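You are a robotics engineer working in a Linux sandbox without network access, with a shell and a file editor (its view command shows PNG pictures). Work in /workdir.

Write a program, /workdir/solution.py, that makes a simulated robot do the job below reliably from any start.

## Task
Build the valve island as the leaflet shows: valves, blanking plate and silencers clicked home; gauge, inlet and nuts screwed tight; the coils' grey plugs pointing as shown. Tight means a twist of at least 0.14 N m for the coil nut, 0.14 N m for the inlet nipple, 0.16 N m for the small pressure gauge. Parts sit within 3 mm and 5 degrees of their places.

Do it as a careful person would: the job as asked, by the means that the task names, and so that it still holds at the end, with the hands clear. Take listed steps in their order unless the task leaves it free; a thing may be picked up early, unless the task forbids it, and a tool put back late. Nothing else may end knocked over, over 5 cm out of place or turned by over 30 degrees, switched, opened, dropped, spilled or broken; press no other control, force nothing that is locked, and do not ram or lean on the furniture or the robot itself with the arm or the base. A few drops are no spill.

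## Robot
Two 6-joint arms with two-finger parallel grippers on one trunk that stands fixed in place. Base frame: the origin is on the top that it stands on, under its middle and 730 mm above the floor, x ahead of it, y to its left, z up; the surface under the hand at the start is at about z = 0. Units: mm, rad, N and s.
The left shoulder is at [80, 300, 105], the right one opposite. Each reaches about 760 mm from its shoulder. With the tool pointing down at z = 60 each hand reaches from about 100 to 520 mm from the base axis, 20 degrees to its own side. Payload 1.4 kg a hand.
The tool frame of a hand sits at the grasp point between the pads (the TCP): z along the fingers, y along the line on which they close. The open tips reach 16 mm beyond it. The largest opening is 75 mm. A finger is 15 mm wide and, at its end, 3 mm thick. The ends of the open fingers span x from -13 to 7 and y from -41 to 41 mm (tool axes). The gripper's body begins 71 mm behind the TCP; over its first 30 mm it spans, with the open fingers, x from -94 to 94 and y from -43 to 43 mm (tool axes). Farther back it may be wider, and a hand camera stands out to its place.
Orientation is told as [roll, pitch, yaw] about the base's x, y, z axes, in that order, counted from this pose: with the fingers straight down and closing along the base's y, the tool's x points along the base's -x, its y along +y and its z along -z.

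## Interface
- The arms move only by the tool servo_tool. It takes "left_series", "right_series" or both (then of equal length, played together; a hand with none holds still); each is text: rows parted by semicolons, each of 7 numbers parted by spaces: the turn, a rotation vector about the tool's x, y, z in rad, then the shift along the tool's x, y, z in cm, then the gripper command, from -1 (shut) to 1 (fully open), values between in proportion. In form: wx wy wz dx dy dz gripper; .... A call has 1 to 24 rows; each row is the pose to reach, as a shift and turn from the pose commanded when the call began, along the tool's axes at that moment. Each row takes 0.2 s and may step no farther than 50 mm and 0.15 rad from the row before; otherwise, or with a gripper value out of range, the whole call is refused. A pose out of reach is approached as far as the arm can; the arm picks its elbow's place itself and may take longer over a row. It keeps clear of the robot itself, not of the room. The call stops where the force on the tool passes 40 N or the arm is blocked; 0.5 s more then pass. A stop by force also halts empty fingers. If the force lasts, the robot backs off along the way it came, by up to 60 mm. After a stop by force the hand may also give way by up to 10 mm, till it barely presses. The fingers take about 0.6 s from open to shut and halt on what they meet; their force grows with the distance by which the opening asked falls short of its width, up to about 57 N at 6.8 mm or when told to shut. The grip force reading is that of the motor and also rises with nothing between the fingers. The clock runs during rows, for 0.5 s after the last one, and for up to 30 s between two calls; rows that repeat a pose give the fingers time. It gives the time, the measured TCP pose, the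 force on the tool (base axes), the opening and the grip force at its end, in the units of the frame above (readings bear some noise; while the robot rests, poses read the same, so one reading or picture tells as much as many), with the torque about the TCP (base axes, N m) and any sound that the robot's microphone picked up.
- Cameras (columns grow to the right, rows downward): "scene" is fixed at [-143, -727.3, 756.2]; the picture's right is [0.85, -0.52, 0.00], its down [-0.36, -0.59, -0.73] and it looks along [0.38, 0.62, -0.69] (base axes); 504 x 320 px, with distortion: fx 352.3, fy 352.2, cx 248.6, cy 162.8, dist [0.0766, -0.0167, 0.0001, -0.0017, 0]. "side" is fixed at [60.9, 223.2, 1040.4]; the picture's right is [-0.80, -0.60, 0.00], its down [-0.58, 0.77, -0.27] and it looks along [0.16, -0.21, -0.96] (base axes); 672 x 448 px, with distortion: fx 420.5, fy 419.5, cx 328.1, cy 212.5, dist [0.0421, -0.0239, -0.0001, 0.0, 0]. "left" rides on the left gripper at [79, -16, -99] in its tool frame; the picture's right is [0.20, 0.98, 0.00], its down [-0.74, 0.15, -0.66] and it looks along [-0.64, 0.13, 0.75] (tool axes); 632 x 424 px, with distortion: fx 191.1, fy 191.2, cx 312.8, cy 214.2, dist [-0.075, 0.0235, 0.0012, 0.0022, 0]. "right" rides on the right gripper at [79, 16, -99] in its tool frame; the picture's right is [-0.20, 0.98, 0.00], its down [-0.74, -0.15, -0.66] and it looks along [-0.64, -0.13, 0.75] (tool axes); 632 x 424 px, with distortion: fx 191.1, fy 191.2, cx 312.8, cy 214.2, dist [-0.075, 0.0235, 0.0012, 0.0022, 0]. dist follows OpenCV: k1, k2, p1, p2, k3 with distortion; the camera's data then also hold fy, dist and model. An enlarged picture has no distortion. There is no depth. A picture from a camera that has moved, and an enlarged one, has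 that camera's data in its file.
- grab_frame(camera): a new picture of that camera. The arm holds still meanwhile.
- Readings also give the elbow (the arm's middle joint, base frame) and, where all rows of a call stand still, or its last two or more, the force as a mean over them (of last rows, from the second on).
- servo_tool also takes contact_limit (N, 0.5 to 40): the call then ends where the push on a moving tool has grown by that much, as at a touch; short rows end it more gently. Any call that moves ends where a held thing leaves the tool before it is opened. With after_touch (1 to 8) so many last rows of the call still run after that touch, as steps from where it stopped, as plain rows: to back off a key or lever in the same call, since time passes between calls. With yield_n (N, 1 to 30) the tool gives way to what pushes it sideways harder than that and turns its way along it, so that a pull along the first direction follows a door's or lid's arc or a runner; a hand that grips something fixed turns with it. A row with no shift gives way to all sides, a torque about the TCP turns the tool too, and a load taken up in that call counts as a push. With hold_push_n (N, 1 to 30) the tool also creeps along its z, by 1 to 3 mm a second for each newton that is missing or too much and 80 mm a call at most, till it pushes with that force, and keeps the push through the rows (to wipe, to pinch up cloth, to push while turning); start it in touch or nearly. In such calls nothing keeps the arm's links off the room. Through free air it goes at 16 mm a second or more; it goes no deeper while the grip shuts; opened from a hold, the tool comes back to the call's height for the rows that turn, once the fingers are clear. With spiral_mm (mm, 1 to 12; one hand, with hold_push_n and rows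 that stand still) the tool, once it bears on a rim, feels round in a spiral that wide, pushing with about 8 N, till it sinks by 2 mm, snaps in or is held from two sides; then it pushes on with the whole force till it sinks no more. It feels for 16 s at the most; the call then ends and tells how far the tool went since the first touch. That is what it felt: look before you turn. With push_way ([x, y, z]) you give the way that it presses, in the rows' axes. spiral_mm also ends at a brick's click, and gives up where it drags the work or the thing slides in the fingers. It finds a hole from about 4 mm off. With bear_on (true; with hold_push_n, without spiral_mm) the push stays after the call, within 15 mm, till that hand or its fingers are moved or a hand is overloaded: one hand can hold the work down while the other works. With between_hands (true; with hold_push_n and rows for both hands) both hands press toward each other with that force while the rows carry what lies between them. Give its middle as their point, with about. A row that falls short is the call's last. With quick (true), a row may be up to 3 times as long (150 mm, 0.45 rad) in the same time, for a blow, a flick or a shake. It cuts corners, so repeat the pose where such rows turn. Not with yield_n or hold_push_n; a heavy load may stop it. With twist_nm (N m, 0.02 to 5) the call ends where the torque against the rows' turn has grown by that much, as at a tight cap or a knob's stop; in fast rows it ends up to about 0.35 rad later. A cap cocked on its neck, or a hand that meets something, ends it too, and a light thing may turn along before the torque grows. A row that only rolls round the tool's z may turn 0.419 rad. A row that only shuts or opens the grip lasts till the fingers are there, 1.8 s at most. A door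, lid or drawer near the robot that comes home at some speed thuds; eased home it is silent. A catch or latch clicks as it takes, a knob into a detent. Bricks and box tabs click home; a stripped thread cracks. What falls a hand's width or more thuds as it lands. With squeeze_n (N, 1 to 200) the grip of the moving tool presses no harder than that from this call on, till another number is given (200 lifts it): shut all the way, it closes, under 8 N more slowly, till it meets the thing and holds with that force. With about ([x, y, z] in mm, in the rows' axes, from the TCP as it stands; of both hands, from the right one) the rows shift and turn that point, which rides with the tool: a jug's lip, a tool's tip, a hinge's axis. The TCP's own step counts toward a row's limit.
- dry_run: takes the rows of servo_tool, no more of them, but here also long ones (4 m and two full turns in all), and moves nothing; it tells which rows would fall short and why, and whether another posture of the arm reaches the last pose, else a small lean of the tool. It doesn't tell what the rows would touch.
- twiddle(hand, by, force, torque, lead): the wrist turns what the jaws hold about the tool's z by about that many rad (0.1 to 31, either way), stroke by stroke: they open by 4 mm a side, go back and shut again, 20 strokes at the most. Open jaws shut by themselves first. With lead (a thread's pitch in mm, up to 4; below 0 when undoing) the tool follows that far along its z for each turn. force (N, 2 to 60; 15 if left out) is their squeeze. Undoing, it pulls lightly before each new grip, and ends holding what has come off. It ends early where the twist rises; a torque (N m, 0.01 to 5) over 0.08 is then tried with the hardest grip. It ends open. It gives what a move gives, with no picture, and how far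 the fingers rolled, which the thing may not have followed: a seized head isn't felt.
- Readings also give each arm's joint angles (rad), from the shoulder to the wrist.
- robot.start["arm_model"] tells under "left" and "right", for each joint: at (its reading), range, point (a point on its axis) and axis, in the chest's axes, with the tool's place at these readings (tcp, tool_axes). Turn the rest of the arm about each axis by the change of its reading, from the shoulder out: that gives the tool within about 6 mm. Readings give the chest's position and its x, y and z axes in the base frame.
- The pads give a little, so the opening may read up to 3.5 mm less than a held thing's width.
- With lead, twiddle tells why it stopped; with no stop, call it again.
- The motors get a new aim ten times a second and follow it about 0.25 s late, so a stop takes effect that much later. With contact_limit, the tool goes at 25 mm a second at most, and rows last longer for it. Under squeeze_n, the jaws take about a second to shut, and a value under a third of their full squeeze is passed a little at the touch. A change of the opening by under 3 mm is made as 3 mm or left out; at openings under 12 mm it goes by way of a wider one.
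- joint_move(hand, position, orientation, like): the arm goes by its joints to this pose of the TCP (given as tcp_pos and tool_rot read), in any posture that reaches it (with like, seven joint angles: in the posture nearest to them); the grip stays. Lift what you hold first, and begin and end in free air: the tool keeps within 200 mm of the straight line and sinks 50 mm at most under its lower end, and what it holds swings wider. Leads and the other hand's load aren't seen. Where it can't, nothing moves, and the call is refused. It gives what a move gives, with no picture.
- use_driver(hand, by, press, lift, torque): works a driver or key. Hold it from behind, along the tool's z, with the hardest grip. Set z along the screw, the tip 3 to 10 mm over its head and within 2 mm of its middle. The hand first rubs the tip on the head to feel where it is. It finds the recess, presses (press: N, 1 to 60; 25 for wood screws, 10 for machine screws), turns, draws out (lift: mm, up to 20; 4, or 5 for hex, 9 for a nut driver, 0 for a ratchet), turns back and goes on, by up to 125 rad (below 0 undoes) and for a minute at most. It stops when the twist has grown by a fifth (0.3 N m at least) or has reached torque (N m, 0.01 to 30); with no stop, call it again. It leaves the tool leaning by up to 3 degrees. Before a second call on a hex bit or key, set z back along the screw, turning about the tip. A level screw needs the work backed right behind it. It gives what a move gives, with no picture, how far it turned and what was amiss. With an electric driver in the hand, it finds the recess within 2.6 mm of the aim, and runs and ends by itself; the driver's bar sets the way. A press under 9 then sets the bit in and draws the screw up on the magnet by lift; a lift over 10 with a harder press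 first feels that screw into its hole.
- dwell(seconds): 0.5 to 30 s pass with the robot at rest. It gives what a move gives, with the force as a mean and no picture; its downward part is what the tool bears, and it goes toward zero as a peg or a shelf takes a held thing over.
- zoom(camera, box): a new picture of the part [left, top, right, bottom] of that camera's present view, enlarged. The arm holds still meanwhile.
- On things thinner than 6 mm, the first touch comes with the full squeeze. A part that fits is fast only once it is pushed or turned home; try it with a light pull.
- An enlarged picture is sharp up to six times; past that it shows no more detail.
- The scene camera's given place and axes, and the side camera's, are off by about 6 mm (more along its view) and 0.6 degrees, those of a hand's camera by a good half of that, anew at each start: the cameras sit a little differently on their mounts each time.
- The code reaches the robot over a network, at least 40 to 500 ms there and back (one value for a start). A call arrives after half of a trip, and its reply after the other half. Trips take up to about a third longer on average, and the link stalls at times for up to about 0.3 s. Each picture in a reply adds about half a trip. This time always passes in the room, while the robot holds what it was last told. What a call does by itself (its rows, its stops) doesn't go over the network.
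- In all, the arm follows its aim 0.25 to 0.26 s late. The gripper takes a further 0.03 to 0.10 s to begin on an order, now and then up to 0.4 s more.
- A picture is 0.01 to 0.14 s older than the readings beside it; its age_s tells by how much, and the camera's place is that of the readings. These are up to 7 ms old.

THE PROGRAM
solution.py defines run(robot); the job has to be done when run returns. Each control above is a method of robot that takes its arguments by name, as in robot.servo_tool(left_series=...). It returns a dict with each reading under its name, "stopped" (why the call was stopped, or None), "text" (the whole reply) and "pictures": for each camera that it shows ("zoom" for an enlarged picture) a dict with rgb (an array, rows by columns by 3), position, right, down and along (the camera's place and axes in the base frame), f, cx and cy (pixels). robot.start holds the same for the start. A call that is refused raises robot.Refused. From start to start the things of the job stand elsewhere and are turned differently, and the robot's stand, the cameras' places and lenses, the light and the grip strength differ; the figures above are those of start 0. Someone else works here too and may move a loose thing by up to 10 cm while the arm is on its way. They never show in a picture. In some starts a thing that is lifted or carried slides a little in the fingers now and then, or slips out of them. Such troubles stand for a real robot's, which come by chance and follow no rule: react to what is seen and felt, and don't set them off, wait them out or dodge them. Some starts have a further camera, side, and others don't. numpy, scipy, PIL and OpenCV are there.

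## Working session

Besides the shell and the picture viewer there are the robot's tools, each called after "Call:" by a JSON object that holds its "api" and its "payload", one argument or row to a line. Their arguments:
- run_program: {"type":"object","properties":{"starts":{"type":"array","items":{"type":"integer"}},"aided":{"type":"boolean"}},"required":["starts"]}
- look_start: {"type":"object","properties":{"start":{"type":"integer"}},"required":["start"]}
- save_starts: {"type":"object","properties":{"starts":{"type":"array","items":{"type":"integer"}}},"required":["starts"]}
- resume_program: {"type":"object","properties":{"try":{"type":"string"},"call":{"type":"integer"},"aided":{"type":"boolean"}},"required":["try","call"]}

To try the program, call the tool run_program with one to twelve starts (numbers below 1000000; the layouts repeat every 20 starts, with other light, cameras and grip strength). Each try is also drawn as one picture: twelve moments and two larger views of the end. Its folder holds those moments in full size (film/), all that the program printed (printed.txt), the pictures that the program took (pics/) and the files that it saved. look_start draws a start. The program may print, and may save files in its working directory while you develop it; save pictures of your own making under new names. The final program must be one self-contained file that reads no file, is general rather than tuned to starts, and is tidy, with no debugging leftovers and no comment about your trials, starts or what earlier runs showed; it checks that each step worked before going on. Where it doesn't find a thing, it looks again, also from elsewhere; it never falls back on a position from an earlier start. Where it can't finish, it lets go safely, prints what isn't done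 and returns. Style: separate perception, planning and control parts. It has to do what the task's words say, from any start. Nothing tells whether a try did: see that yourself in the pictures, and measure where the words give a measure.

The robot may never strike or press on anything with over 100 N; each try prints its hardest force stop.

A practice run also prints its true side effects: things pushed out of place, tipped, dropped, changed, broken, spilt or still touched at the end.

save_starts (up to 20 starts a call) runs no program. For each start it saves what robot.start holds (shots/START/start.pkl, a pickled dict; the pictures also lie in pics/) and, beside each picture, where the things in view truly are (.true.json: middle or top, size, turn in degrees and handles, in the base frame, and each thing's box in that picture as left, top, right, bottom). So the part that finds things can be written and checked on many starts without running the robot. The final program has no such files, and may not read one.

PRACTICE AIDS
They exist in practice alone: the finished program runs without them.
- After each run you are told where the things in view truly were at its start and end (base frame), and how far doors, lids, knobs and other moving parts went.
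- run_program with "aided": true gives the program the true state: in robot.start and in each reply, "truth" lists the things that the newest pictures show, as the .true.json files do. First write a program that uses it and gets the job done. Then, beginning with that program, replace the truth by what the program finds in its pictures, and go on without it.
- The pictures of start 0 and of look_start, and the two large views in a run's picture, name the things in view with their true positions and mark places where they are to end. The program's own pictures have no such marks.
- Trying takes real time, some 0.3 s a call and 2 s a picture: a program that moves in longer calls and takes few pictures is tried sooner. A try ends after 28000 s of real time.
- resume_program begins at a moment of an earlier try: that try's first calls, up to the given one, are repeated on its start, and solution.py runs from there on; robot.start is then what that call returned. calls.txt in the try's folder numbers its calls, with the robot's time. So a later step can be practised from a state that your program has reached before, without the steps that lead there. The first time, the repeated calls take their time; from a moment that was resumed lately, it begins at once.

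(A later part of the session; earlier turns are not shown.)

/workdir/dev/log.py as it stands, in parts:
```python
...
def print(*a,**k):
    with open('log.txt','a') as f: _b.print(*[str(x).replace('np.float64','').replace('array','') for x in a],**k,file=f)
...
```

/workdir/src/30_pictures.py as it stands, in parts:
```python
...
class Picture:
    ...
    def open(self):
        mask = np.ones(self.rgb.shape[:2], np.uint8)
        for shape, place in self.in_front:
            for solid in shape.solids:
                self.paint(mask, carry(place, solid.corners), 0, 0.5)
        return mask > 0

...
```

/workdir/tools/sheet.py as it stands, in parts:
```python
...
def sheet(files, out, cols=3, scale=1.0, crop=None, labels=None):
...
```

```bash
cd /workdir && cat src/45_scene.py src/40_finding.py; cat dev/log.py dev/x.py dev/res.sh
```

```text
# ======================================================================================
# Perception: what is known of the scene
# ======================================================================================

def prior_in(frame, shift_spread, turn_spread):
    """Spreads told in another frame (its pose in the thing's), as information on the thing's pose."""
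    back = frame[:3, :3].T
    rates = np.block([[back, back @ np.cross(np.eye(3), frame[:3, 3]).T], [np.zeros((3, 3)), back]])
    return rates.T @ information(shift_spread, turn_spread) @ rates


def levelled_part(kind, place):
    """The pose with the nearest way of resting taken exactly, if it is close to one."""
    ups = carry(turn(Z, circle_steps(min(kind.shape.folds, 360))), [*kind.ups, -Z]).reshape(-1, 3) @ place[:3, :3].T
    up, centre = ups[ups[:, 2].argmax()], pose(position=carry(place, kind.shape.centre))
    return centre @ aligning(up, Z) @ inverse(centre) @ place if up[2] > np.cos(0.08) else place


def squared(kind, place):
    """Turns a round part about its own axis so that its x points as far up as it can."""
    lies = kind.shape.folds > 24 and np.hypot(*place[2, :2]) > 0.1
    return place @ turn(Z, np.arctan2(place[2, 1], place[2, 0]) * lies)


@lru_cache(2)
def island_with(seats):
    return joined([(MANIFOLD, np.eye(4)), *[(seat.kind.shape, seat.centred) for seat in seats]])


def fit_held(part, tool, picture, others):
    """Fits a part between the fingers, where it can only slide or pivot along the pads."""
    prior = prior_in(inverse(part.place) @ tool, [3, 0.5, 3], [0.015, 0.08, 0.015])
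    picture.expect(others)

    def fit(start):
        found = fit_edges(part.shape, start, [picture], (2, 1.2, 0.6, 0.35, 0.25), prior, expected=part.place)
        return judge(part.shape, found, [picture])

    pivots = tool @ shift(0, 0, 8) @ turn(Y, 0.09 * np.arange(-3, 4)) @ shift(0, 0, -8) @ inverse(tool)
    best = max(map(fit, pivots @ part.place), key=lambda fit: fit.score)
    if best.share < 0.65:
        steps = RANDOM.normal(size=(300, 6)) * [4, 0.3, 4, 0.01, 0.2, 0.01]
        starts = tool @ as_pose(steps) @ inverse(tool) @ part.place
        starts, _ = climb(part.shape, starts, [picture], [(10, 2, 0.5), (4, 30, 0.5)], np.repeat([1.5, 0.03], 3))
        best = max(best, *map(fit, starts), key=lambda fit: fit.score)
    return best


class Scene:
    def __init__(self, arms):
        self.feet = [Thing(FOOT_PLATE, shift(*arm.base)) for arm in arms]
        self.barriers = [Thing(POLE, np.eye(4)), *[Thing(FOOT_GUARD, foot.place) for foot in self.feet]]
        self.boards, self.leaflet, self.table, self.manifold = [], None, None, None
        self.parts, self.clutter = [], np.zeros((0, 3))
        self.unexplored = [Thing(block(100, 800, -800, 800, 80), np.eye(4))]

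    @property
    def furniture(self):
        return [*self.feet, *self.boards, *[thing for thing in [self.leaflet] if thing]]

    def having(self, state):
        return [part for part in self.parts if part.state == state]

    def loose(self, kind):
        return [part for part in self.having("loose") if part.kind is kind]

    def occupant(self, seat):
        return next((part for part in self.having("fitted") if part.seat is seat), None)

    def empty_seats(self):
        return [seat for seat in SEATS if not self.occupant(seat)]

    @property
    def island(self):
        """The manifold's shape with all that is fitted to it."""
        return island_with(tuple(part.seat for part in self.having("fitted")))

    def things(self, without=()):
        """All that stands on the table."""
        things = [*self.furniture, self.manifold, *self.having("loose"), *self.having("fitted")]
        return [thing for thing in things if thing and thing not in without]

    def around(self, point, reach, without=()):
        return [thing for thing in self.things(without)
                if norm(thing.centre - point) < thing.shape.radius + reach]

    def obstacles(self, without=()):
        walls = [Thing(wall, self.table.place) for wall in WALLS if self.table]
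        return [*self.things(without), *self.barriers, *walls, *self.unexplored]

    def missing(self):
        return NEEDED - Counter(part.kind for part in self.parts)

    def move_manifold(self, place):
        for part in self.having("fitted"):
            part.place = place @ inverse(self.manifold.place) @ part.place
        self.manifold.place = place

    def fit_island(self, picture):
        """Fits the manifold, with all that is on it, near its known pose."""
        near = [part for part in self.having("loose") if norm(part.centre - self.manifold.centre) < 200]
        others = [*self.having("held"), *near]
        prior = information([10, 10, 4], [0.01, 0.01, 0.04])
        fits = [fit_edges(self.island, self.manifold.place, [picture], widths, prior, others)
                for widths in ((1.5, 0.8, 0.5, 0.3), (5, 3, 1.5, 0.8, 0.5, 0.3))]
        if max(fit.share for fit in fits) < 0.5:
            fits += [fit_edges(self.island, moved(self.manifold.place, 6 * way), [picture],
                               (4, 2, 1, 0.5, 0.3), prior, others) for way in (X, Y, Z, -X, -Y, -Z)]
        return max(fits, key=lambda fit: fit.share)

    def fit_seated(self, part, picture):
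        """Fits a part on the axis of its seat, anywhere between its first touch and home."""
        near, home = self.around(part.centre, 80, [part]), self.manifold.place @ part.seat.centred
        picture.expect(near)
        yaws = {NIPPLE_KIND: [np.pi / 6], COIL_KIND: circle_steps(24)[1:]}.get(part.kind, [])
        starts = [home @ shift(0, 0, height) for height in np.arange(0, part.seat.travel + 1, 3.5)]
        starts += [home @ turn(Z, yaw) for yaw in yaws]
        prior = information([0.3, 0.3, 4], [0.005, 0.005, 0.2])
        fits = [fit_edges(part.shape, start, [picture], (2, 1.2, 0.7, 0.4), prior, near) for start in starts]
        return max((judge(part.shape, fit, [picture]) for fit in fits), key=lambda fit: fit.score)

    def ground(self):
        """What loose parts may lie on."""
        return Relief([*self.furniture, self.manifold, *self.having("fitted")])

    def lay(self, part, place):
        """Notes that a part lies loose at about this pose."""
        place = squared(part.kind, levelled_part(part.kind, place))
        gap = support_gap(part.kind.body, place, self.ground())
        part.place, part.state, part.seat = moved(place, -gap * (-8 < gap < 3.5) * Z), "loose", None

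    def refit(self, part, pictures, margin=1.0):
        """Fits a part that rests near its known pose."""
        near = self.around(part.centre, 80, [part])
        for picture in pictures:
            picture.expect(near)
        starts = [fit_edges(part.shape, moved(part.place, 3 * way), pictures, (2.5, 1.3),
                            information(4, 0.015), near).place for way in (0 * X, X, -X, Y, -Y)]
        starts = np.array([part.place, *starts])
        starts = starts[part.shape.unlike(starts, 0.7, 6)]
        fit = fit_part(part.kind, starts, pictures, near, (1.5, 0.8, 0.4), margin)
        if fit.share < 0.8:
            spread = np.repeat([3.0, 0.1], 3)
            starts, _ = climb(part.shape, part.place[None], pictures, [(6, 200, 1), (3, 40, 0.5)], spread)
            other = fit_part(part.kind, starts, pictures, near, (2.5, 1.5, 0.8, 0.4), margin)
            fit = max(fit, other, key=lambda fit: fit.score)
        return fit

    def update(self, pictures):
        """Checks the loose parts that these pictures show, and searches them for missing ones."""
        for part in self.having("loose"):
            near = self.around(part.centre, 60, [part])
            views = best_views(pictures, part.centre, 0.7 * part.shape.radius, 3, near)
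            if len(views) >= 2:
                fit = self.refit(part, views)
                part.place = fit.place
                if not certain(fit):
                    self.parts.remove(part)
        known = self.things()
        for picture in pictures:
            picture.expect(known)
        ground = self.ground()
        far, middle, _ = self.table.place[:3, 3]
        colours = ColourMap(pictures, ground, (60, middle - TABLE_WIDTH / 2), (far, middle + TABLE_WIDTH / 2))
        self.parts += find_parts(self.missing(), pictures, colours, ground, known)
        for part in self.having("loose"):
            self.lay(part, part.place)
        if self.unexplored:
            cells = colours.clutter()
            self.clutter = cells[Relief(self.things()).height(cells, 5) <= cells[:, 2] + 1]
# ======================================================================================
# Perception: finding the table, the boards, the leaflet and the manifold
# ======================================================================================

def grid_of(*axes):
    return np.stack(np.meshgrid(*axes, indexing="ij"), -1)


@cache
def haloed(shape, width=20):
    """The shape's big pieces with a strip of bare table round them."""
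    (x0, y0, _), (x1, y1, _) = shape.corners.min(0) - width, shape.corners.max(0) + width
    return Shape([solid for solid in shape.solids if solid.radius > 15]
                 + [prism(TABLE, rectangle(x0, x1, y0, y1), -1, 0)], spacing=100)


def find_flat(shape, seeds, pictures, turns=(0,)):
    """The best fit of a big thing that stands on the table near one of the seeds."""
    def lifted(places):
        return shape.radius * ((places[:, 2, 3] / 15) ** 2 + (tilt_of(places) / 0.06) ** 2)

    rounds = [(80, 2, 1), (20, 24, 1), (6, 60, 0.5), (3, 100, 0.25)]
    places, _ = climb(haloed(shape), seeds, pictures, rounds, np.repeat([10, 0.06], 3), lifted)
    fits = [fit_edges(shape, place @ turn(Z, angle), pictures, (10, 6, 3, 1.5, 0.7), information(30, 0.1))
            for place in places for angle in turns]
    return max(fits, key=lambda fit: fit.matched - EDGE_CHANCE * fit.length)


def seeds_on_table(xs, ys, yaws):
    return on_table(*grid_of(xs, ys, yaws).reshape(-1, 3).T)


def find_manifold(picture, near=None, shape=MANIFOLD):
    """Anywhere between the arms, or near where it is thought to be."""
    if near is None:
        seeds = seeds_on_table(np.arange(170, 431, 30), np.arange(-190, 131, 30), circle_steps(20)[:10])
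        fit = find_flat(shape, seeds, [picture], (0, np.pi))
    else:
        fit = fit_edges(shape, near, [picture], (6, 3, 1.5, 0.7), information(30, 0.1))
        if fit.share < 0.7:
            seeds = near @ as_pose(RANDOM.normal(size=(100, 6)) * [15, 15, 5, 0.02, 0.02, 0.05])
            fit = max(fit, find_flat(shape, seeds, [picture]), key=lambda fit: fit.share)
    if fit.share < 0.75:
        fits = [fit_edges(shape, fit.place @ shift(x, 0, 0), [picture], (6, 3, 1.5, 0.7), information(30, 0.1))
                for x in np.arange(-84, 85, 14)]
        fit = max(fit, *fits, key=lambda fit: fit.matched - 0.5 * fit.length)
    return fit_edges(shape, fit.place, [picture], (0.7, 0.4), information(30, 0.1))


def levelled(place):
    return on_table(*place[:2, 3], yaw_of(place))


def find_board(side, pictures):
    seeds = seeds_on_table(np.arange(220, 441, 30), side * np.arange(160, 501, 30), (-0.2, 0, 0.2))
    fits = {shape: find_flat(shape, seeds, pictures) for shape in (VALVE_BOARD, FITTINGS_BOARD)}
    shape = max(fits, key=lambda shape: fits[shape].matched - 0.5 * fits[shape].length)
    return Thing(shape, levelled(fits[shape].place)) if fits[shape].share > 0.5 else None


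def find_leaflet(pictures):
    seeds = seeds_on_table(np.arange(380, 621, 30), np.arange(-240, 201, 40), (-0.15, 0, 0.15))
    fit = find_flat(LEAFLET, seeds, pictures)
    return Thing(LEAFLET, levelled(fit.place)) if fit.share > 0.45 else None


def find_table(boards, pictures):
    """The table's pose, told by the middle of its far edge; the boards lie about its middle."""
    x, y, _ = np.mean([board.place[:3, 3] for board in boards], 0)
    start, prior = shift(x + TABLE_DEPTH / 2 - 10, y + 20, 0), information([20, 20, 2], [0.003, 0.003, 0.01])
    fits = [fit_edges(TABLE_TOP, start @ shift(0, aside, 0), pictures, (12, 8, 4, 3), prior, expected=start)
            for aside in (-20, 0, 20)]
    return Thing(TABLE_TOP, levelled(max(fits, key=lambda fit: fit.share).place))


# ======================================================================================
# Perception: finding the parts
# ======================================================================================

def best_views(pictures, point, radius, count, others=()):
    """Sharp pictures of a point from unlike sides."""
    around = point + radius * np.r_[np.eye(3), -np.eye(3)[:2], np.zeros((1, 3))]
    sights, worth = np.array([unit(picture.camera[:3, 3] - point) for picture in pictures]), []
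    for picture in pictures:
        local = carry(inverse(picture.camera), around)
        _, seen = picture.evidence(local, np.full(len(around), STEEL))
        for shape, place in others:
            back = inverse(place)
            seen &= ~shape.hides(carry(back, around), carry(back, picture.camera[:3, 3]), -3)
        worth.append((seen.mean() > 0.6) * seen.mean() ** 2 * picture.focal / norm(local[-1]))
    worth, chosen = np.array(worth), []
    while len(chosen) < count and worth.max() > 0:
        chosen.append(worth.argmax())
        worth = worth * np.minimum(norm(sights - sights[chosen[-1]]) / 0.6, 1)
    return [pictures[index] for index in chosen]


def support_gap(shape, places, ground):
    """How far the shape floats above the ground; below 0 when it sinks in."""
    points = carry(places, shape.outline)
    return (points[..., 2] - ground.height(points)).min(-1)


def judge(shape, fit, pictures):
    """Adds the colours' verdict to a fit of edges."""
    distances = [norm(picture.camera[:3, 3] - carry(fit.place, shape.centre)) for picture in pictures]
    right, seen = np.sum([colour_support(shape, fit.place[None], picture, distance)
                          for picture, distance in zip(pictures, distances)], 0)[:, 0]
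    fit.colour = right / max(seen, 1.0)
    fit.score = (right + 10 * (fit.matched - EDGE_CHANCE * fit.length)) / len(pictures)
    return fit


def hole_support(hole, place, picture):
    """In mm^2: how clearly a hole's wall is darker than the black face round it; below 0 if it isn't."""
    def rings(*scales):
        return carry(local, np.pad(np.concatenate([scale * hole.outline for scale in scales]), ((0, 0), (0, 1))))

    local = inverse(picture.camera) @ place @ hole.place
    facing, mouth, face = -unit(local[:3, 3]) @ local[:3, 2], rings(0.4, 0.7, 0.85, 1), rings(1.5, 1.7, 1.9)
    if facing < 0.15 or np.median(picture.evidence(face, np.full(len(face), BLACK))[0]) <= 0:
        return 0.0
    return 300 * np.sqrt(facing) * np.clip((0.5 - picture.shade(mouth) / picture.shade(face)) / 0.2, -1, 1)


def fit_part(kind, starts, pictures, others=(), widths=(2.5, 1.3, 0.7), margin=0.0):
    """The best fit from these poses; or a look-alike turn of it that is better by this margin."""
    def fit(start, bands):
        found = fit_edges(kind.shape, start, pictures, bands, information(5, 0.15), others)
        judge(kind.shape, found, pictures)
        found.score += sum(hole_support(hole, found.place, picture)
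                           for hole, picture in product(kind.holes, pictures)) / len(pictures)
        return found

    best = max((fit(start, widths) for start in starts), key=lambda fit: fit.score)
    if kind.twins and margin < 1:
        best, *twins = (fit(best.place @ twin, (1.3, *widths[-1:] * 2)) for twin in [np.eye(4), *kind.twins])
        best = max(best, *twins, key=lambda fit: fit.score - margin * abs(fit.score) * (fit is not best))
    return best


@cache
def attitudes(kind, rest=None):
    """Unlike turns about the kind's centre: those of one way of resting, or else any."""
    period = 2 * np.pi / min(kind.shape.folds, 12)
    ups = [up for up in sphere_points(26 * min(kind.shape.folds, 3))
           if np.arctan2(up[1], up[0]) % (2 * np.pi) < period] if rest is None else [kind.ups[rest]]
    turns = turn(Z, circle_steps(12)) @ np.array([aligning(up, Z) for up in ups])[:, None]
    turns = turns.reshape(-1, 4, 4) @ inverse(shift(*kind.shape.centre))
    return turns[kind.shape.unlike(turns, 0.2 * kind.shape.radius, 400)]


def search_part(kind, spot, pictures, ground, others=()):
    """The best fit of a kind, at rest or leaning, that lies about a spot of the table."""
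    def dropped(turns):
        places = moved(turns, [*spot[:2], 0])
        return moved(places, -support_gap(shape, places, ground)[:, None] * Z)

    def unlikely(places):
        return shape.radius * np.clip(np.abs(support_gap(shape, places, ground)) - 3, 0, 12)

    shape, reach = kind.shape, 2 + kind.shape.radius / 10
    searches = [climb(shape, dropped(attitudes(kind, rest)), pictures, [(6, 24, 1.6), (3, 30, 0.8), (1, 50, 0.3)],
                      np.array([reach, reach, 1, 0, 0, 0.15]), unlikely) for rest in range(len(kind.ups))]
    rounds = [(30, 8, 1.6), (10, 24, 1), (5, 50, 0.6), (3, 60, 0.3)]
    searches.append(climb(shape, dropped(attitudes(kind)), pictures, rounds, np.repeat([reach, 0.15], 3), unlikely))
    places, scores = map(np.concatenate, zip(*searches))
    if scores.max() < 0.25 * shape.looks[2].mean():
        return Fit(places[0])
    return fit_part(kind, places[scores > 0.6 * scores.max()], pictures, others)


def believable(fit):
    return fit.colour > 0.3 and fit.share > 0.42 and fit.colour + 2 * fit.share > 1.55


def certain(fit):
    return fit.colour > 0.15 and fit.share > 0.55 and fit.colour + 2 * fit.share > 1.8


class ColourMap:
    """For each cell of the table: how much the pictures speak for each material above it."""

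    CELL = 4.0

    def __init__(self, pictures, ground, low, high):
        self.cells = grid_of(*[np.arange(a, b, self.CELL) for a, b in zip(low, high)], [0.0])[:, :, 0]
        self.cells[..., 2] = ground.height(self.cells)
        self.levels = {height: self.gather(pictures, height) for height in (4, 10, 24)}

    def gather(self, pictures, height):
        points = (self.cells + height * Z).reshape(-1, 3)
        sums, counts = np.zeros((STEEL, len(points))), np.zeros(len(points))
        for picture in pictures:
            local = carry(inverse(picture.camera), points)
            inside = np.flatnonzero(picture.holds(picture.pixels(local)) & (local[:, 2] > 20))
            odds, seen = picture.evidence(local[inside], np.arange(STEEL)[:, None])
            sums[:, inside] += odds
            counts[inside] += seen
        self.views = counts.reshape(self.cells.shape[:2])
        return (sums / np.maximum(counts, 1.5)).reshape(STEEL, *self.cells.shape[:2])

    def peaks(self, materials, count):
        """The spots where these materials show most."""
        odds = np.max([cv2.GaussianBlur(self.levels[height][material], (0, 0), 1.2)
                       for height in (10, 24) for material in materials], 0)
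        odds = cv2.GaussianBlur(odds, (0, 0), 1.0) - 9 * (self.cells[..., 2] > 95)
        tops = (odds == cv2.dilate(odds, np.ones((7, 7)))) & (odds > -0.35)
        return self.cells[tops][np.argsort(-odds[tops])[:count]]

    def clutter(self):
        """The cells that show neither table nor board."""
        bare = self.levels[4][[TABLE, WOOD]].max(0)
        return self.cells[(bare < -0.1) & np.isin(self.cells[..., 2].round(), (0, BOARD_TOP))]


def overlap(first, second):
    """The share of the smaller thing that lies within the other."""
    small, big = sorted((first, second), key=lambda thing: thing.shape.radius)
    if norm(small.centre - big.centre) > small.shape.radius + big.shape.radius:
        return 0.0
    points = small.shape.centre + 0.7 * (small.shape.outline - small.shape.centre)
    return (big.shape.depth(carry(inverse(big.place) @ small.place, points)) > -1).mean()


def find_parts(wanted, pictures, colours, ground, known):
    """The best fits for the wanted {kind: number} that keep out of the known things."""
    found = []
    for kind, number in wanted.items():
        for spot in colours.peaks(kind.colours, 2 * number + 2 + 8 * (BLACK in kind.colours)):
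            taken = [thing for thing, fit in found if fit.share > 0.6 and fit.colour > 0.65]
            if any(thing.shape.depth(carry(inverse(thing.place), [spot + 10 * Z]))[0] > 0
                   for thing in [*known, *taken] if thing.kind or thing.shape is FOOT_PLATE):
                continue
            near = [thing for thing in [*known, *taken] if norm(thing.centre - spot) < thing.shape.radius + 60]
            views = best_views(pictures, spot + 12 * Z, 12, 4, near)
            fit = views and search_part(kind, spot, views, ground, near)
            if fit and believable(fit):
                found.append((Thing(kind.shape, fit.place, kind), fit))
    chosen = []
    for thing, fit in sorted(found, key=lambda pair: -pair[1].score * pair[1].share ** 2):
        if (sum(other.kind is thing.kind for other in chosen) < wanted[thing.kind]
                and all(overlap(thing, other) < 0.2 for other in [*known, *chosen] if other.kind)):
            chosen.append(thing)
    return chosen
import pickle, time, os, sys
sys.path.insert(0,'/workdir/tools')
import builtins as _b
T0=time.time(); NCALL=[0]; LOG=[]
def print(*a,**k):
    with open('log.txt','a') as f: _b.print(*[str(x).replace('np.float64','').replace('array','') for x in a],**k,file=f)
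np.set_printoptions(precision=2,suppress=True,linewidth=190)
class Counted:
    def __init__(s,r): s._r=r; s.start=r.start; s.Refused=r.Refused
    def __getattr__(s,n):
        def f(**k):
            NCALL[0]+=1; return getattr(s._r,n)(**k)
        return f
_shoot=Arm.shoot
def shoot(self,*a,**k):
    P=_shoot(self,*a,**k); P.n=NCALL[0]
    d=dict(P.data); d['rgb']=cv2.imencode('.jpg',P.rgb[...,::-1],[1,95])[1]
    LOG.append(dict(n=P.n,by=sys._getframe(1).f_code.co_name,hand=self.hand,pic=d,joints=P.joints,gap=self.gap,camera=P.camera,gains=self.gains,mount=self.mount)); return P
Arm.shoot=shoot
def dump(name='pics.pkl'): pickle.dump(LOG,open(name,'wb'))
def kname(t): return t.kind.name if t.kind else {id(MANIFOLD):'MANIFOLD',id(VALVE_BOARD):'VALVE_BOARD',id(FITTINGS_BOARD):'FITTINGS_BOARD',id(LEAFLET):'LEAFLET',id(TABLE_TOP):'TABLE_TOP'}[id(t.shape)]
def save_state(cell,name):
    sc=cell.scene; th=lambda t:t and (kname(t),t.place,t.state,SEATS.index(t.seat) if t.seat else None)
    pickle.dump(dict(n=NCALL[0],arms=[{k:v for k,v in vars(a).items() if k not in('robot',)} for a in cell.arms],boards=[th(b) for b in sc.boards],leaflet=th(sc.leaflet),table=th(sc.table),manifold=th(sc.manifold),parts=[th(p) for p in sc.parts],clutter=sc.clutter),open(name+'.st','wb'))
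    open('states.txt','a').write('state %s call %d\n'%(name,NCALL[0]))
def load_state(robot,f):
    D=pickle.load(open(f,'rb')); C_=globals().get('_Cell',Cell); cell=C_.__new__(C_); cell.arms=[]; NCALL[0]=D['n']
    for d in D['arms']: a=Arm.__new__(Arm); vars(a).update(d); a.mishaps=[]; a.robot=robot; cell.arms.append(a)
    sc=cell.scene=Scene(cell.arms); K={k.name:k for k in NEEDED}
    th=lambda t:t and (Thing(K[t[0]].shape,t[1],K[t[0]],t[2],None if t[3] is None else SEATS[t[3]]) if t[0] in K else Thing(globals()[t[0]],t[1]))
    sc.boards=[th(b) for b in D['boards']]; sc.leaflet,sc.table,sc.manifold=th(D['leaflet']),th(D['table']),th(D['manifold']); sc.parts=[th(p) for p in D['parts']]; sc.clutter=D['clutter']; sc.unexplored=[]
    return cell
def start_no(): return int(os.getcwd().split('start')[-1].split('_')[0])
def mid(p): return carry(p.place,(p.shape.corners.min(0)+p.shape.corners.max(0))/2)
def check_found(sc):
    from truth import truth
    used=set(); E=[]
    for t in truth(start_no()%20):
        if max(t['size'])>100: continue
        c=[p for p in sc.parts if p.kind.name.split()[-1] in t['name'].split()[-1] and norm(mid(p)-t['centre'])<14]
        if not c: print('   MISS',t['name'],t['centre'],t['tilt']); continue
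        p=c[0]; used.add(id(p)); dt=np.degrees(tilt_of(p.place))-t['tilt']; E.append(mid(p)-t['centre'])
        if p.kind is NUT_KIND: dt=min(abs(dt),abs(180-np.degrees(tilt_of(p.place))-t['tilt']))
        if abs(dt)>8: print('   TILT',t['name'],t['centre'],t['tilt'],round(dt))
    for p in sc.parts:
        if id(p) not in used: print('   FALSE',p.kind.name,mid(p))
    print('   found',len(sc.parts),'err',np.mean(E,0),np.abs(E-np.mean(E,0)).max(0))
def show(tag,P,things):
    im=np.ascontiguousarray(P.rgb[...,::-1])
    for n,(sh,place) in enumerate(things):
        C=inverse(P.camera)@place; Q=carry(C,sh.points[sh.visible_edges(inverse(C)[:3,3])]); Q=Q[Q[:,2]>10]
        for u,v in P.pixels(Q):
            if abs(u)<5000 and abs(v)<5000: cv2.circle(im,(int(round(u*16)),int(round(v*16))),12,((255,0,255),(0,255,255),(255,255,0))[min(n,2)],-1,cv2.LINE_AA,4)
    os.makedirs('s',exist_ok=True); cv2.imwrite('s/%04d_%s.jpg'%(P.n,tag),im)
def said(r):
    import re
    return ' | '.join(l for l in r['text'].split('\n') if not re.match(r'(time_s|left_|right_|chest)',l))[:300]

import re
TW=[]
def flush():
    if TW: print('   ',' '.join(TW)); TW.clear()
def heard(arm):
    t=' | '.join(l for l in arm.reply['text'].split('\n') if not re.match(r'(time_s|left_|right_|chest|stops so far|head pan|(left|right) joints allow)',l)); return t[:120]
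def wrap(cls,name,after,before=None):
    f=cls[name] if isinstance(cls,dict) else getattr(cls,name)
    def g(*a,**k):
        b=before and before(*a); r=f(*a,**k); after(r,b,*a); return r
    if isinstance(cls,dict): cls[name]=g
    else: setattr(cls,name,g)
G_=globals()
def _play(r,b,arm,rows):
    h=heard(arm)
    if h.strip() and not r['stopped']: TW.append('<%d %s>'%(NCALL[0],h))
wrap(Arm,'play',_play)
def _anch(r,b,arm):
    d=norm(arm.tool[:3,3]-b[0])
    if d>4: TW.append('DRIFT%.1f'%d)
    if arm.reply is b[1]: TW.append('ANCHOR REFUSED')
wrap(Arm,'anchor',_anch,lambda a:(a.tool[:3,3],a.reply))
def _refit(f,b,sc,part,pictures,*a):
    if len(pictures)==1: show('refit',pictures[0],[(part.shape,f.place)]); TW.append('refit %.2f %.2f d%.1f'%(f.share,f.colour,part.shape.apart(part.place,f.place)))
wrap(Scene,'refit',_refit)
def _seated(f,b,sc,part,P):
    show('seated',P,[(part.shape,f.place)]); s=between(sc.manifold.place@part.seat.centred,f.place); TW.append('seated %.2f %.2f z%.1f yaw%.1f'%(f.share,f.colour,s[2],np.degrees(s[5])))
wrap(Scene,'fit_seated',_seated)
def _fi(f,b,sc,P):
    show('sight',P,[*sc.having('held'),(sc.island,f.place)])
    if f.share<.6: TW.append('ISLAND %.2f'%f.share)
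wrap(Scene,'fit_island',_fi)
def _held(f,b,part,tool,P,*a):
    d=norm(carry(f.place,part.shape.centre)-part.centre); a=np.degrees(norm(between(part.place,f.place)[3:]))
    if f.share<.55 or d>4 or a>4: TW.append('HELD %.2f d%.1f a%.0f'%(f.share,d,a)); show('held',P,[(part.shape,f.place)])
wrap(G_,'fit_held',_held)
wrap(Fitter,'sight',lambda r,b,F:TW.append('(%.1f %.1f %.1f)'%tuple(r)))
wrap(Fitter,'push',lambda r,b,F,f:TW.append('p%d'%f))
wrap(Screwer,'twist',lambda r,b,F,t,a,*p:TW.append(('%.1f:'%a if a>.16 else '')+'%d'%(100*F.arm.moment[2])))
wrap(Fitter,'feel_round',lambda r,b,F:TW.append('FEEL'))
wrap(Screwer,'run_down',lambda r,b,F:TW.append('|'))
wrap(Arm,'set_opening',lambda r,b,a,o:o==0 and sys._getframe(2).f_code.co_name=='close_on' and TW.append('gap%.1f'%a.gap))
def _perf(J,m):
    flush(); print('[%d t%d]'%(NCALL[0],time.time()-T0),m.part.kind.name,m.arm.hand[0],'SEAT' if m.seat else 'stage %s'%m.rest[:3,3].round(),'c%.0f w%.0f'%(m.cost,m.width),np.degrees([np.pi-tilt_of(m.part.place@m.grasp),np.pi-tilt_of(m.goal@m.grasp)]).round(),m.part.centre.round()); return m.seat
def _perfd(r,b,J,m):
    flush(); dump()
    save_state(J.cell,'s%d'%SEATS.index(m.seat) if m.seat and r else 'm%d'%NCALL[0])
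wrap(Job,'perform',_perfd,_perf)
wrap(Job,'check_over',lambda r,b,J,p,*a:(print('check',p.kind.name,' '.join(TW)[:250]),TW.clear()))
wrap(Arm,'take_up',lambda *a:0,lambda a:TW.append('<<%d %s>>'%(NCALL[0],heard(a))))
wrap(Handler,'recover',lambda *a:0,lambda *a:flush())
wrap(Cell,'search',lambda r,b,c,*a:print('  searched [%d]'%NCALL[0],a and np.round(a[0]),'missing',[k.name for k in c.scene.missing()]))
def _sl(r,b,H,s):
    flush(); m=H.scene.manifold.place; print('slid',s.arm.hand[0],s.path[0][:2,3].round(),round(np.degrees(yaw_of(s.path[0]))),'->',s.path[-1][:2,3].round(),round(np.degrees(yaw_of(s.path[-1]))),'got',m[:2,3].round(),round(np.degrees(yaw_of(m))))
wrap(Handler,'slide_manifold',_sl)
wrap(Job,'berth_manifold',lambda r,b,J:save_state(J.cell,'b%d'%NCALL[0]))
wrap(Cell,'explore',lambda r,b,c:(check_found(c.scene),save_state(c,'a')))
_go=Cell.go
def go(self,arm,joints,relief,load=None):
    try: return _go(self,arm,joints,relief,load)
    except Setback as e:
        flush(); print('  GO FAILED',e,arm.hand,arm.aim,joints,'by',sys._getframe(1).f_code.co_name); save_state(self,'go%d'%NCALL[0]); pickle.dump((arm.hand,joints,load),open('go%d.pkl'%NCALL[0],'wb')); raise
Cell.go=go
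_build=Job.build
def build(self):
    try: _build(self)
    except Exception as e:
        import traceback; flush()
        if not isinstance(e,(Setback,Stuck)): print(traceback.format_exc()[-900:])
        raise
Job.build=build
_run=run
def run(robot):
    try: _run(Counted(robot))
    except Exception as e:
        import traceback; flush(); print(traceback.format_exc()[-900:])
    finally: flush(); dump(); print('END',NCALL[0],'t',round(time.time()-T0),'cpu',round(time.process_time()),'mb',__import__('resource').getrusage(0).ru_maxrss>>10)
# usage: res.sh 022_start30 s2 [more pairs]  -> builds the resume program and tells the call numbers
cd /workdir; : > dev/state.txt
while [ $# -gt 1 ]; do s=${1##*start}; echo "${s%%_*} /workdir/runs/$1/$2.st" >> dev/state.txt; echo $1 $(grep -h "state $2 " runs/$1/*.txt | tail -1); shift 2; done
echo "NSEATS=${N:-14}" > dev/n.py; python build.py dev/log.py dev/x.py dev/n.py dev/e8.py
```

```bash
cd /workdir && cat runs/045_start110/calls.txt | awk '$2>1080 && $2<1420' | awk '{printf "%s:%s:%s  ", $1,$2,substr($4,1,4)}'; echo; ls runs/045_start110/pics | grep png | awk -F_ '$1>=560 && $1<=760' | tr '\n' ' '; cat tools/sheet.py; cat dev/e8.py
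```

```text
554:1080.6:serv  555:1082.1:serv  556:1083.3:serv  557:1084.3:serv  558:1085.3:serv  559:1086.5:serv  560:1088.2:serv  561:1089.5:serv  562:1094.9:serv  563:1097.0:serv  564:1097.8:join  565:1097.9:zoom  566:1099.4:serv  567:1101.2:serv  568:1102.4:serv  569:1104.1:serv  570:1109.2:serv  571:1110.0:join  572:1110.0:zoom  573:1111.7:serv  574:1114.4:serv  575:1114.5:zoom  576:1116.3:serv  577:1117.7:serv  578:1120.4:serv  579:1120.5:zoom  580:1122.5:serv  581:1122.6:zoom  582:1124.8:serv  583:1124.9:zoom  584:1127.1:serv  585:1129.3:serv  586:1130.5:serv  587:1132.0:serv  588:1132.1:zoom  589:1140.9:serv  590:1145.5:serv  591:1146.3:join  592:1146.3:zoom  593:1147.8:serv  594:1149.3:serv  595:1150.5:serv  596:1152.3:serv  597:1157.7:serv  598:1161.5:serv  599:1162.3:join  600:1162.3:zoom  601:1163.8:serv  602:1165.8:serv  603:1167.6:serv  604:1168.8:serv  605:1169.8:serv  606:1170.7:serv  607:1171.7:serv  608:1173.5:serv  609:1174.9:serv  610:1179.3:serv  611:1182.9:serv  612:1183.7:join  613:1183.7:zoom  614:1185.3:serv  615:1187.1:serv  616:1188.2:serv  617:1190.0:serv  618:1195.7:serv  619:1197.4:serv  620:1198.2:join  621:1198.2:zoom  622:1200.1:serv  623:1201.8:serv  624:1204.3:serv  625:1204.3:zoom  626:1212.2:serv  627:1214.4:serv  628:1214.5:zoom  629:1221.4:serv  630:1221.5:zoom  631:1228.2:serv  632:1229.2:serv  633:1229.9:join  634:1230.0:zoom  635:1231.5:serv  636:1233.5:serv  637:1235.0:serv  638:1236.3:serv  639:1237.2:serv  640:1238.2:serv  641:1239.4:serv  642:1241.1:serv  643:1242.6:serv  644:1246.6:serv  645:1247.3:join  646:1247.4:zoom  647:1249.0:serv  648:1250.8:serv  649:1252.0:serv  650:1253.7:serv  651:1259.3:serv  652:1261.1:serv  653:1261.8:join  654:1261.9:zoom  655:1263.5:serv  656:1266.5:serv  657:1266.6:zoom  658:1268.6:serv  659:1268.7:zoom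  660:1270.9:serv  661:1271.0:zoom  662:1273.2:serv  663:1275.4:serv  664:1276.6:serv  665:1278.3:serv  666:1278.4:zoom  667:1280.2:serv  668:1284.0:serv  669:1284.7:join  670:1284.8:zoom  671:1286.3:serv  672:1288.1:serv  673:1289.7:serv  674:1291.5:serv  675:1297.1:serv  676:1301.0:serv  677:1301.8:join  678:1301.9:zoom  679:1303.7:serv  680:1307.0:serv  681:1307.1:zoom  682:1309.3:serv  683:1309.4:zoom  684:1311.6:serv  685:1313.6:serv  686:1314.7:serv  687:1316.5:serv  688:1316.6:zoom  689:1318.5:serv  690:1324.0:serv  691:1324.9:serv  692:1328.5:serv  693:1329.3:join  694:1329.3:zoom  695:1330.9:serv  696:1332.7:serv  697:1333.9:serv  698:1335.6:serv  699:1341.1:serv  700:1341.8:join  701:1341.9:zoom  702:1343.6:serv  703:1346.5:serv  704:1346.6:zoom  705:1348.5:serv  706:1348.5:zoom  707:1350.7:serv  708:1350.7:zoom  709:1352.8:serv  710:1354.6:serv  711:1355.7:serv  712:1357.5:serv  713:1357.6:zoom  714:1359.7:serv  715:1363.5:serv  716:1364.3:join  717:1364.4:zoom  718:1366.0:serv  719:1367.7:serv  720:1369.4:serv  721:1371.2:serv  722:1376.7:serv  723:1378.8:serv  724:1379.6:join  725:1379.6:zoom  726:1381.7:serv  727:1383.7:serv  728:1386.3:serv  729:1386.4:zoom  730:1393.0:serv  731:1394.0:serv  732:1394.7:join  733:1394.8:zoom  734:1396.3:serv  735:1398.3:serv  736:1399.8:serv  737:1401.1:serv  738:1402.0:serv  739:1403.0:serv  740:1404.2:serv  741:1405.9:serv  742:1407.6:serv  743:1410.2:serv  744:1411.0:join  745:1411.0:zoom  746:1412.6:serv  747:1414.2:serv  748:1415.3:serv  749:1417.1:serv  
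562_zoom.png 565_zoom.png 567_zoom.png 569_zoom.png 575_zoom.png 579_zoom.png 586_zoom.png 598_zoom.png 607_zoom.png 620_zoom.png 627_zoom.png 630_zoom.png 634_zoom.png 637_zoom.png 639_zoom.png 644_zoom.png 648_zoom.png 656_zoom.png 670_zoom.png 678_zoom.png 682_zoom.png 685_zoom.png 687_zoom.png 691_zoom.png 704_zoom.png 712_zoom.png 715_zoom.png 717_zoom.png 719_zoom.png 724_zoom.png 728_zoom.png 736_zoom.png 739_zoom.png 741_zoom.png 747_zoom.png 753_zoom.png 760_zoom.png import sys, cv2, numpy as np
def sheet(files, out, cols=3, scale=1.0, crop=None, labels=None):
    ims=[]
    for i,f in enumerate(files):
        im=cv2.imread(f) if isinstance(f,str) else f
        if im is None: im=np.zeros((50,50,3),np.uint8)
        if crop: im=im[crop[1]:crop[3],crop[0]:crop[2]]
        im=cv2.resize(im,None,fx=scale,fy=scale,interpolation=cv2.INTER_CUBIC if scale>1 else cv2.INTER_AREA)
        lab=labels[i] if labels else (f[-30:] if isinstance(f,str) else str(i))
        im=im.copy()
        cv2.putText(im,lab,(3,14),cv2.FONT_HERSHEY_SIMPLEX,0.45,(0,255,255),1)
        ims.append(im)
    h=max(i.shape[0] for i in ims); w=max(i.shape[1] for i in ims)
    rows=(len(ims)+cols-1)//cols
    S=np.zeros((rows*h,cols*w,3),np.uint8)
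    for k,im in enumerate(ims):
        S[k//cols*h:k//cols*h+im.shape[0],k%cols*w:k%cols*w+im.shape[1]]=im
    cv2.imwrite(out,S)
if __name__=='__main__':
    sheet(sys.argv[4:],sys.argv[1],int(sys.argv[2]),float(sys.argv[3]))
_Cell=Cell
def Cell(robot):
    f=dict(l.split() for l in open('/workdir/dev/state.txt'))[str(start_no())]; cell=load_state(robot,f); cell.explore=lambda:0
    if cell.scene.having('fitted') or '/b' in f[-9:]: Job.berth_manifold=(lambda f,n=[0]:lambda J:(n.append(1),len(n)>2 and f(J)))(Job.berth_manifold)
    def fill(J,seat,f=Job.fill,n=[]):
        n.append(1)
        if len(n)>NSEATS: raise Stuck('enough')
        f(J,seat)
    Job.fill=fill
    return cell
```

```bash
cd /workdir && cat runs/045_start110/pics/562_zoom.json; cat > tools/zooms.py <<'E'
"""zooms.py RUNDIR callfrom callto out [cols scale]: contact sheet of the zoom pictures between two calls"""
import sys,glob,re
sys.path.insert(0,'/workdir/tools')
from sheet import sheet
def table(run):
    calls=[int(l.split()[0]) for l in open(run+'/calls.txt') if l.strip().endswith('zoom')]
    pics=sorted(glob.glob(run+'/pics/*_zoom.png'),key=lambda f:int(f.split('/')[-1].split('_')[0]))
    return dict(zip(calls,pics)),len(calls),len(pics)
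if __name__=='__main__':
    run,a,b,out=sys.argv[1:5]; T,n,m=table(run); print(n,m)
    ks=[k for k in T if int(a)<=k<=int(b)]
    sheet([T[k] for k in ks],out,int(sys.argv[5]) if len(sys.argv)>5 else 5,float(sys.argv[6]) if len(sys.argv)>6 else .5,labels=[str(k) for k in ks])
E
python tools/zooms.py runs/045_start110 560 670 /tmp/a.png 5 0.45; python -c "
import cv2;print(cv2.imread('/tmp/a.png').shape)"
```

```text
{"position": [202.5, 103.0, 209.2], "right": [-0.958, 0.2424, 0.153], "down": [0.2391, 0.9702, -0.0397], "along": [-0.1581, -0.0014, -0.9875], "f": 700.3, "cx": 343.4, "cy": 261.2, "age_s": 0.093}567 567
(945, 1420, 3)
```

View /tmp/a.png

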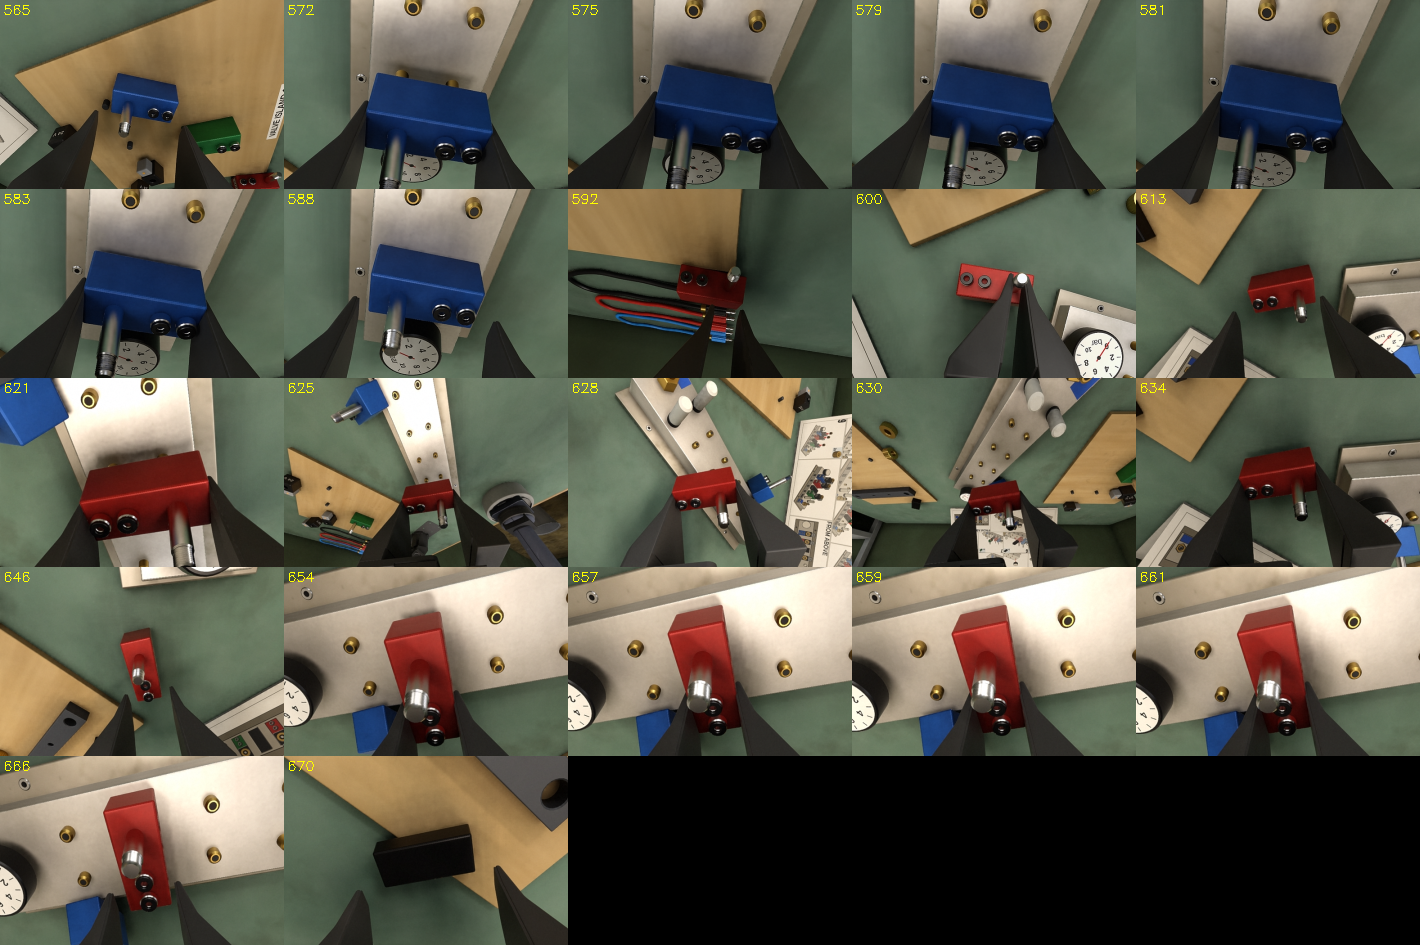

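```bash
cd /workdir && cat > /tmp/z.py <<'E'
import sys
sys.path.insert(0,'/workdir/tools')
from zooms import *
run=sys.argv[1]; T,_,_=table(run); ks=[int(k) for k in sys.argv[4:]]
sheet([T[k] for k in ks],'/tmp/a.png',int(sys.argv[2]),float(sys.argv[3]),labels=[str(k) for k in ks])
for k in ks: print(k,T[k],open(T[k][:-3]+'json').read())
E
cp /tmp/z.py tools/z.py; python tools/z.py runs/045_start110 2 1 583 588 600 613 621 625
```

```text
583 runs/045_start110/pics/639_zoom.png {"position": [220.0, 20.7, 164.6], "right": [0.4318, 0.9019, 0.0028], "down": [0.6343, -0.3059, 0.71], "along": [0.6413, -0.3047, -0.7042], "f": 607.7, "cx": 323.6, "cy": 301.6, "age_s": 0.093}
588 runs/045_start110/pics/644_zoom.png {"position": [219.3, 21.3, 189.6], "right": [0.4326, 0.9015, 0.0038], "down": [0.637, -0.3085, 0.7065], "along": [0.6381, -0.3033, -0.7077], "f": 647.4, "cx": 320.4, "cy": 352.9, "age_s": 0.083}
600 runs/045_start110/pics/656_zoom.png {"position": [397.2, -115.3, 192.6], "right": [-0.9145, 0.3725, 0.1578], "down": [0.3744, 0.9271, -0.0189], "along": [-0.1534, 0.0419, -0.9873], "f": 443.2, "cx": 370.6, "cy": 249.1, "age_s": 0.095}
613 runs/045_start110/pics/670_zoom.png {"position": [324.7, -192.7, 161.5], "right": [-0.7542, 0.6565, -0.0069], "down": [0.4725, 0.5501, 0.6885], "along": [0.4558, 0.5161, -0.7252], "f": 385.9, "cx": 313.7, "cy": 318.3, "age_s": 0.102}
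621 runs/045_start110/pics/678_zoom.png {"position": [311.0, -55.7, 183.9], "right": [-0.7314, -0.6814, -0.0248], "down": [-0.5168, 0.5302, 0.6722], "along": [-0.4449, 0.5045, -0.74], "f": 625.8, "cx": 323.7, "cy": 345.2, "age_s": 0.091}
625 runs/045_start110/pics/682_zoom.png {"position": [269.1, -36.2, 236.7], "right": [-0.788, -0.6135, -0.0512], "down": [-0.4346, 0.4955, 0.7521], "along": [-0.4361, 0.6148, -0.6571], "f": 248.6, "cx": 319.8, "cy": 297.3, "age_s": 0.097}
```

View /tmp/a.png

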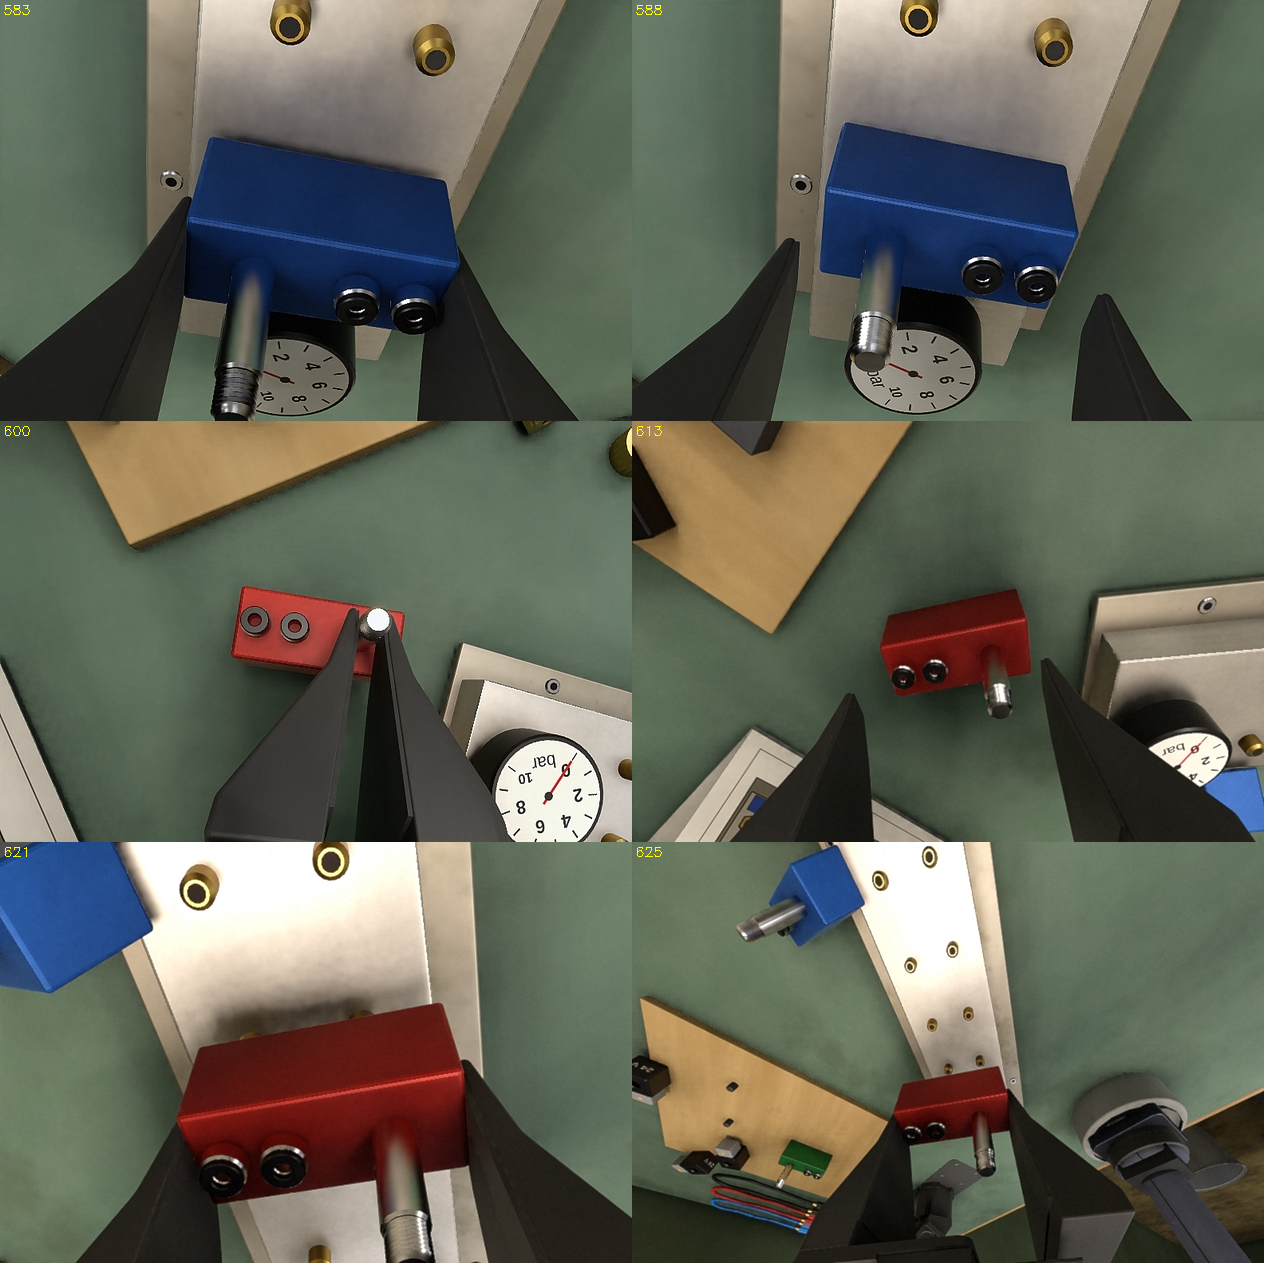

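```bash
cd /workdir && cp solution.py backup/solution_045.py && cat > solution.py <<'E'
def run(robot):
    print(robot.start["text"])
    for c in ("scene","side"):
        try: robot.grab_frame(camera=c)
        except robot.Refused: pass
E
```

```text
(no output)
```

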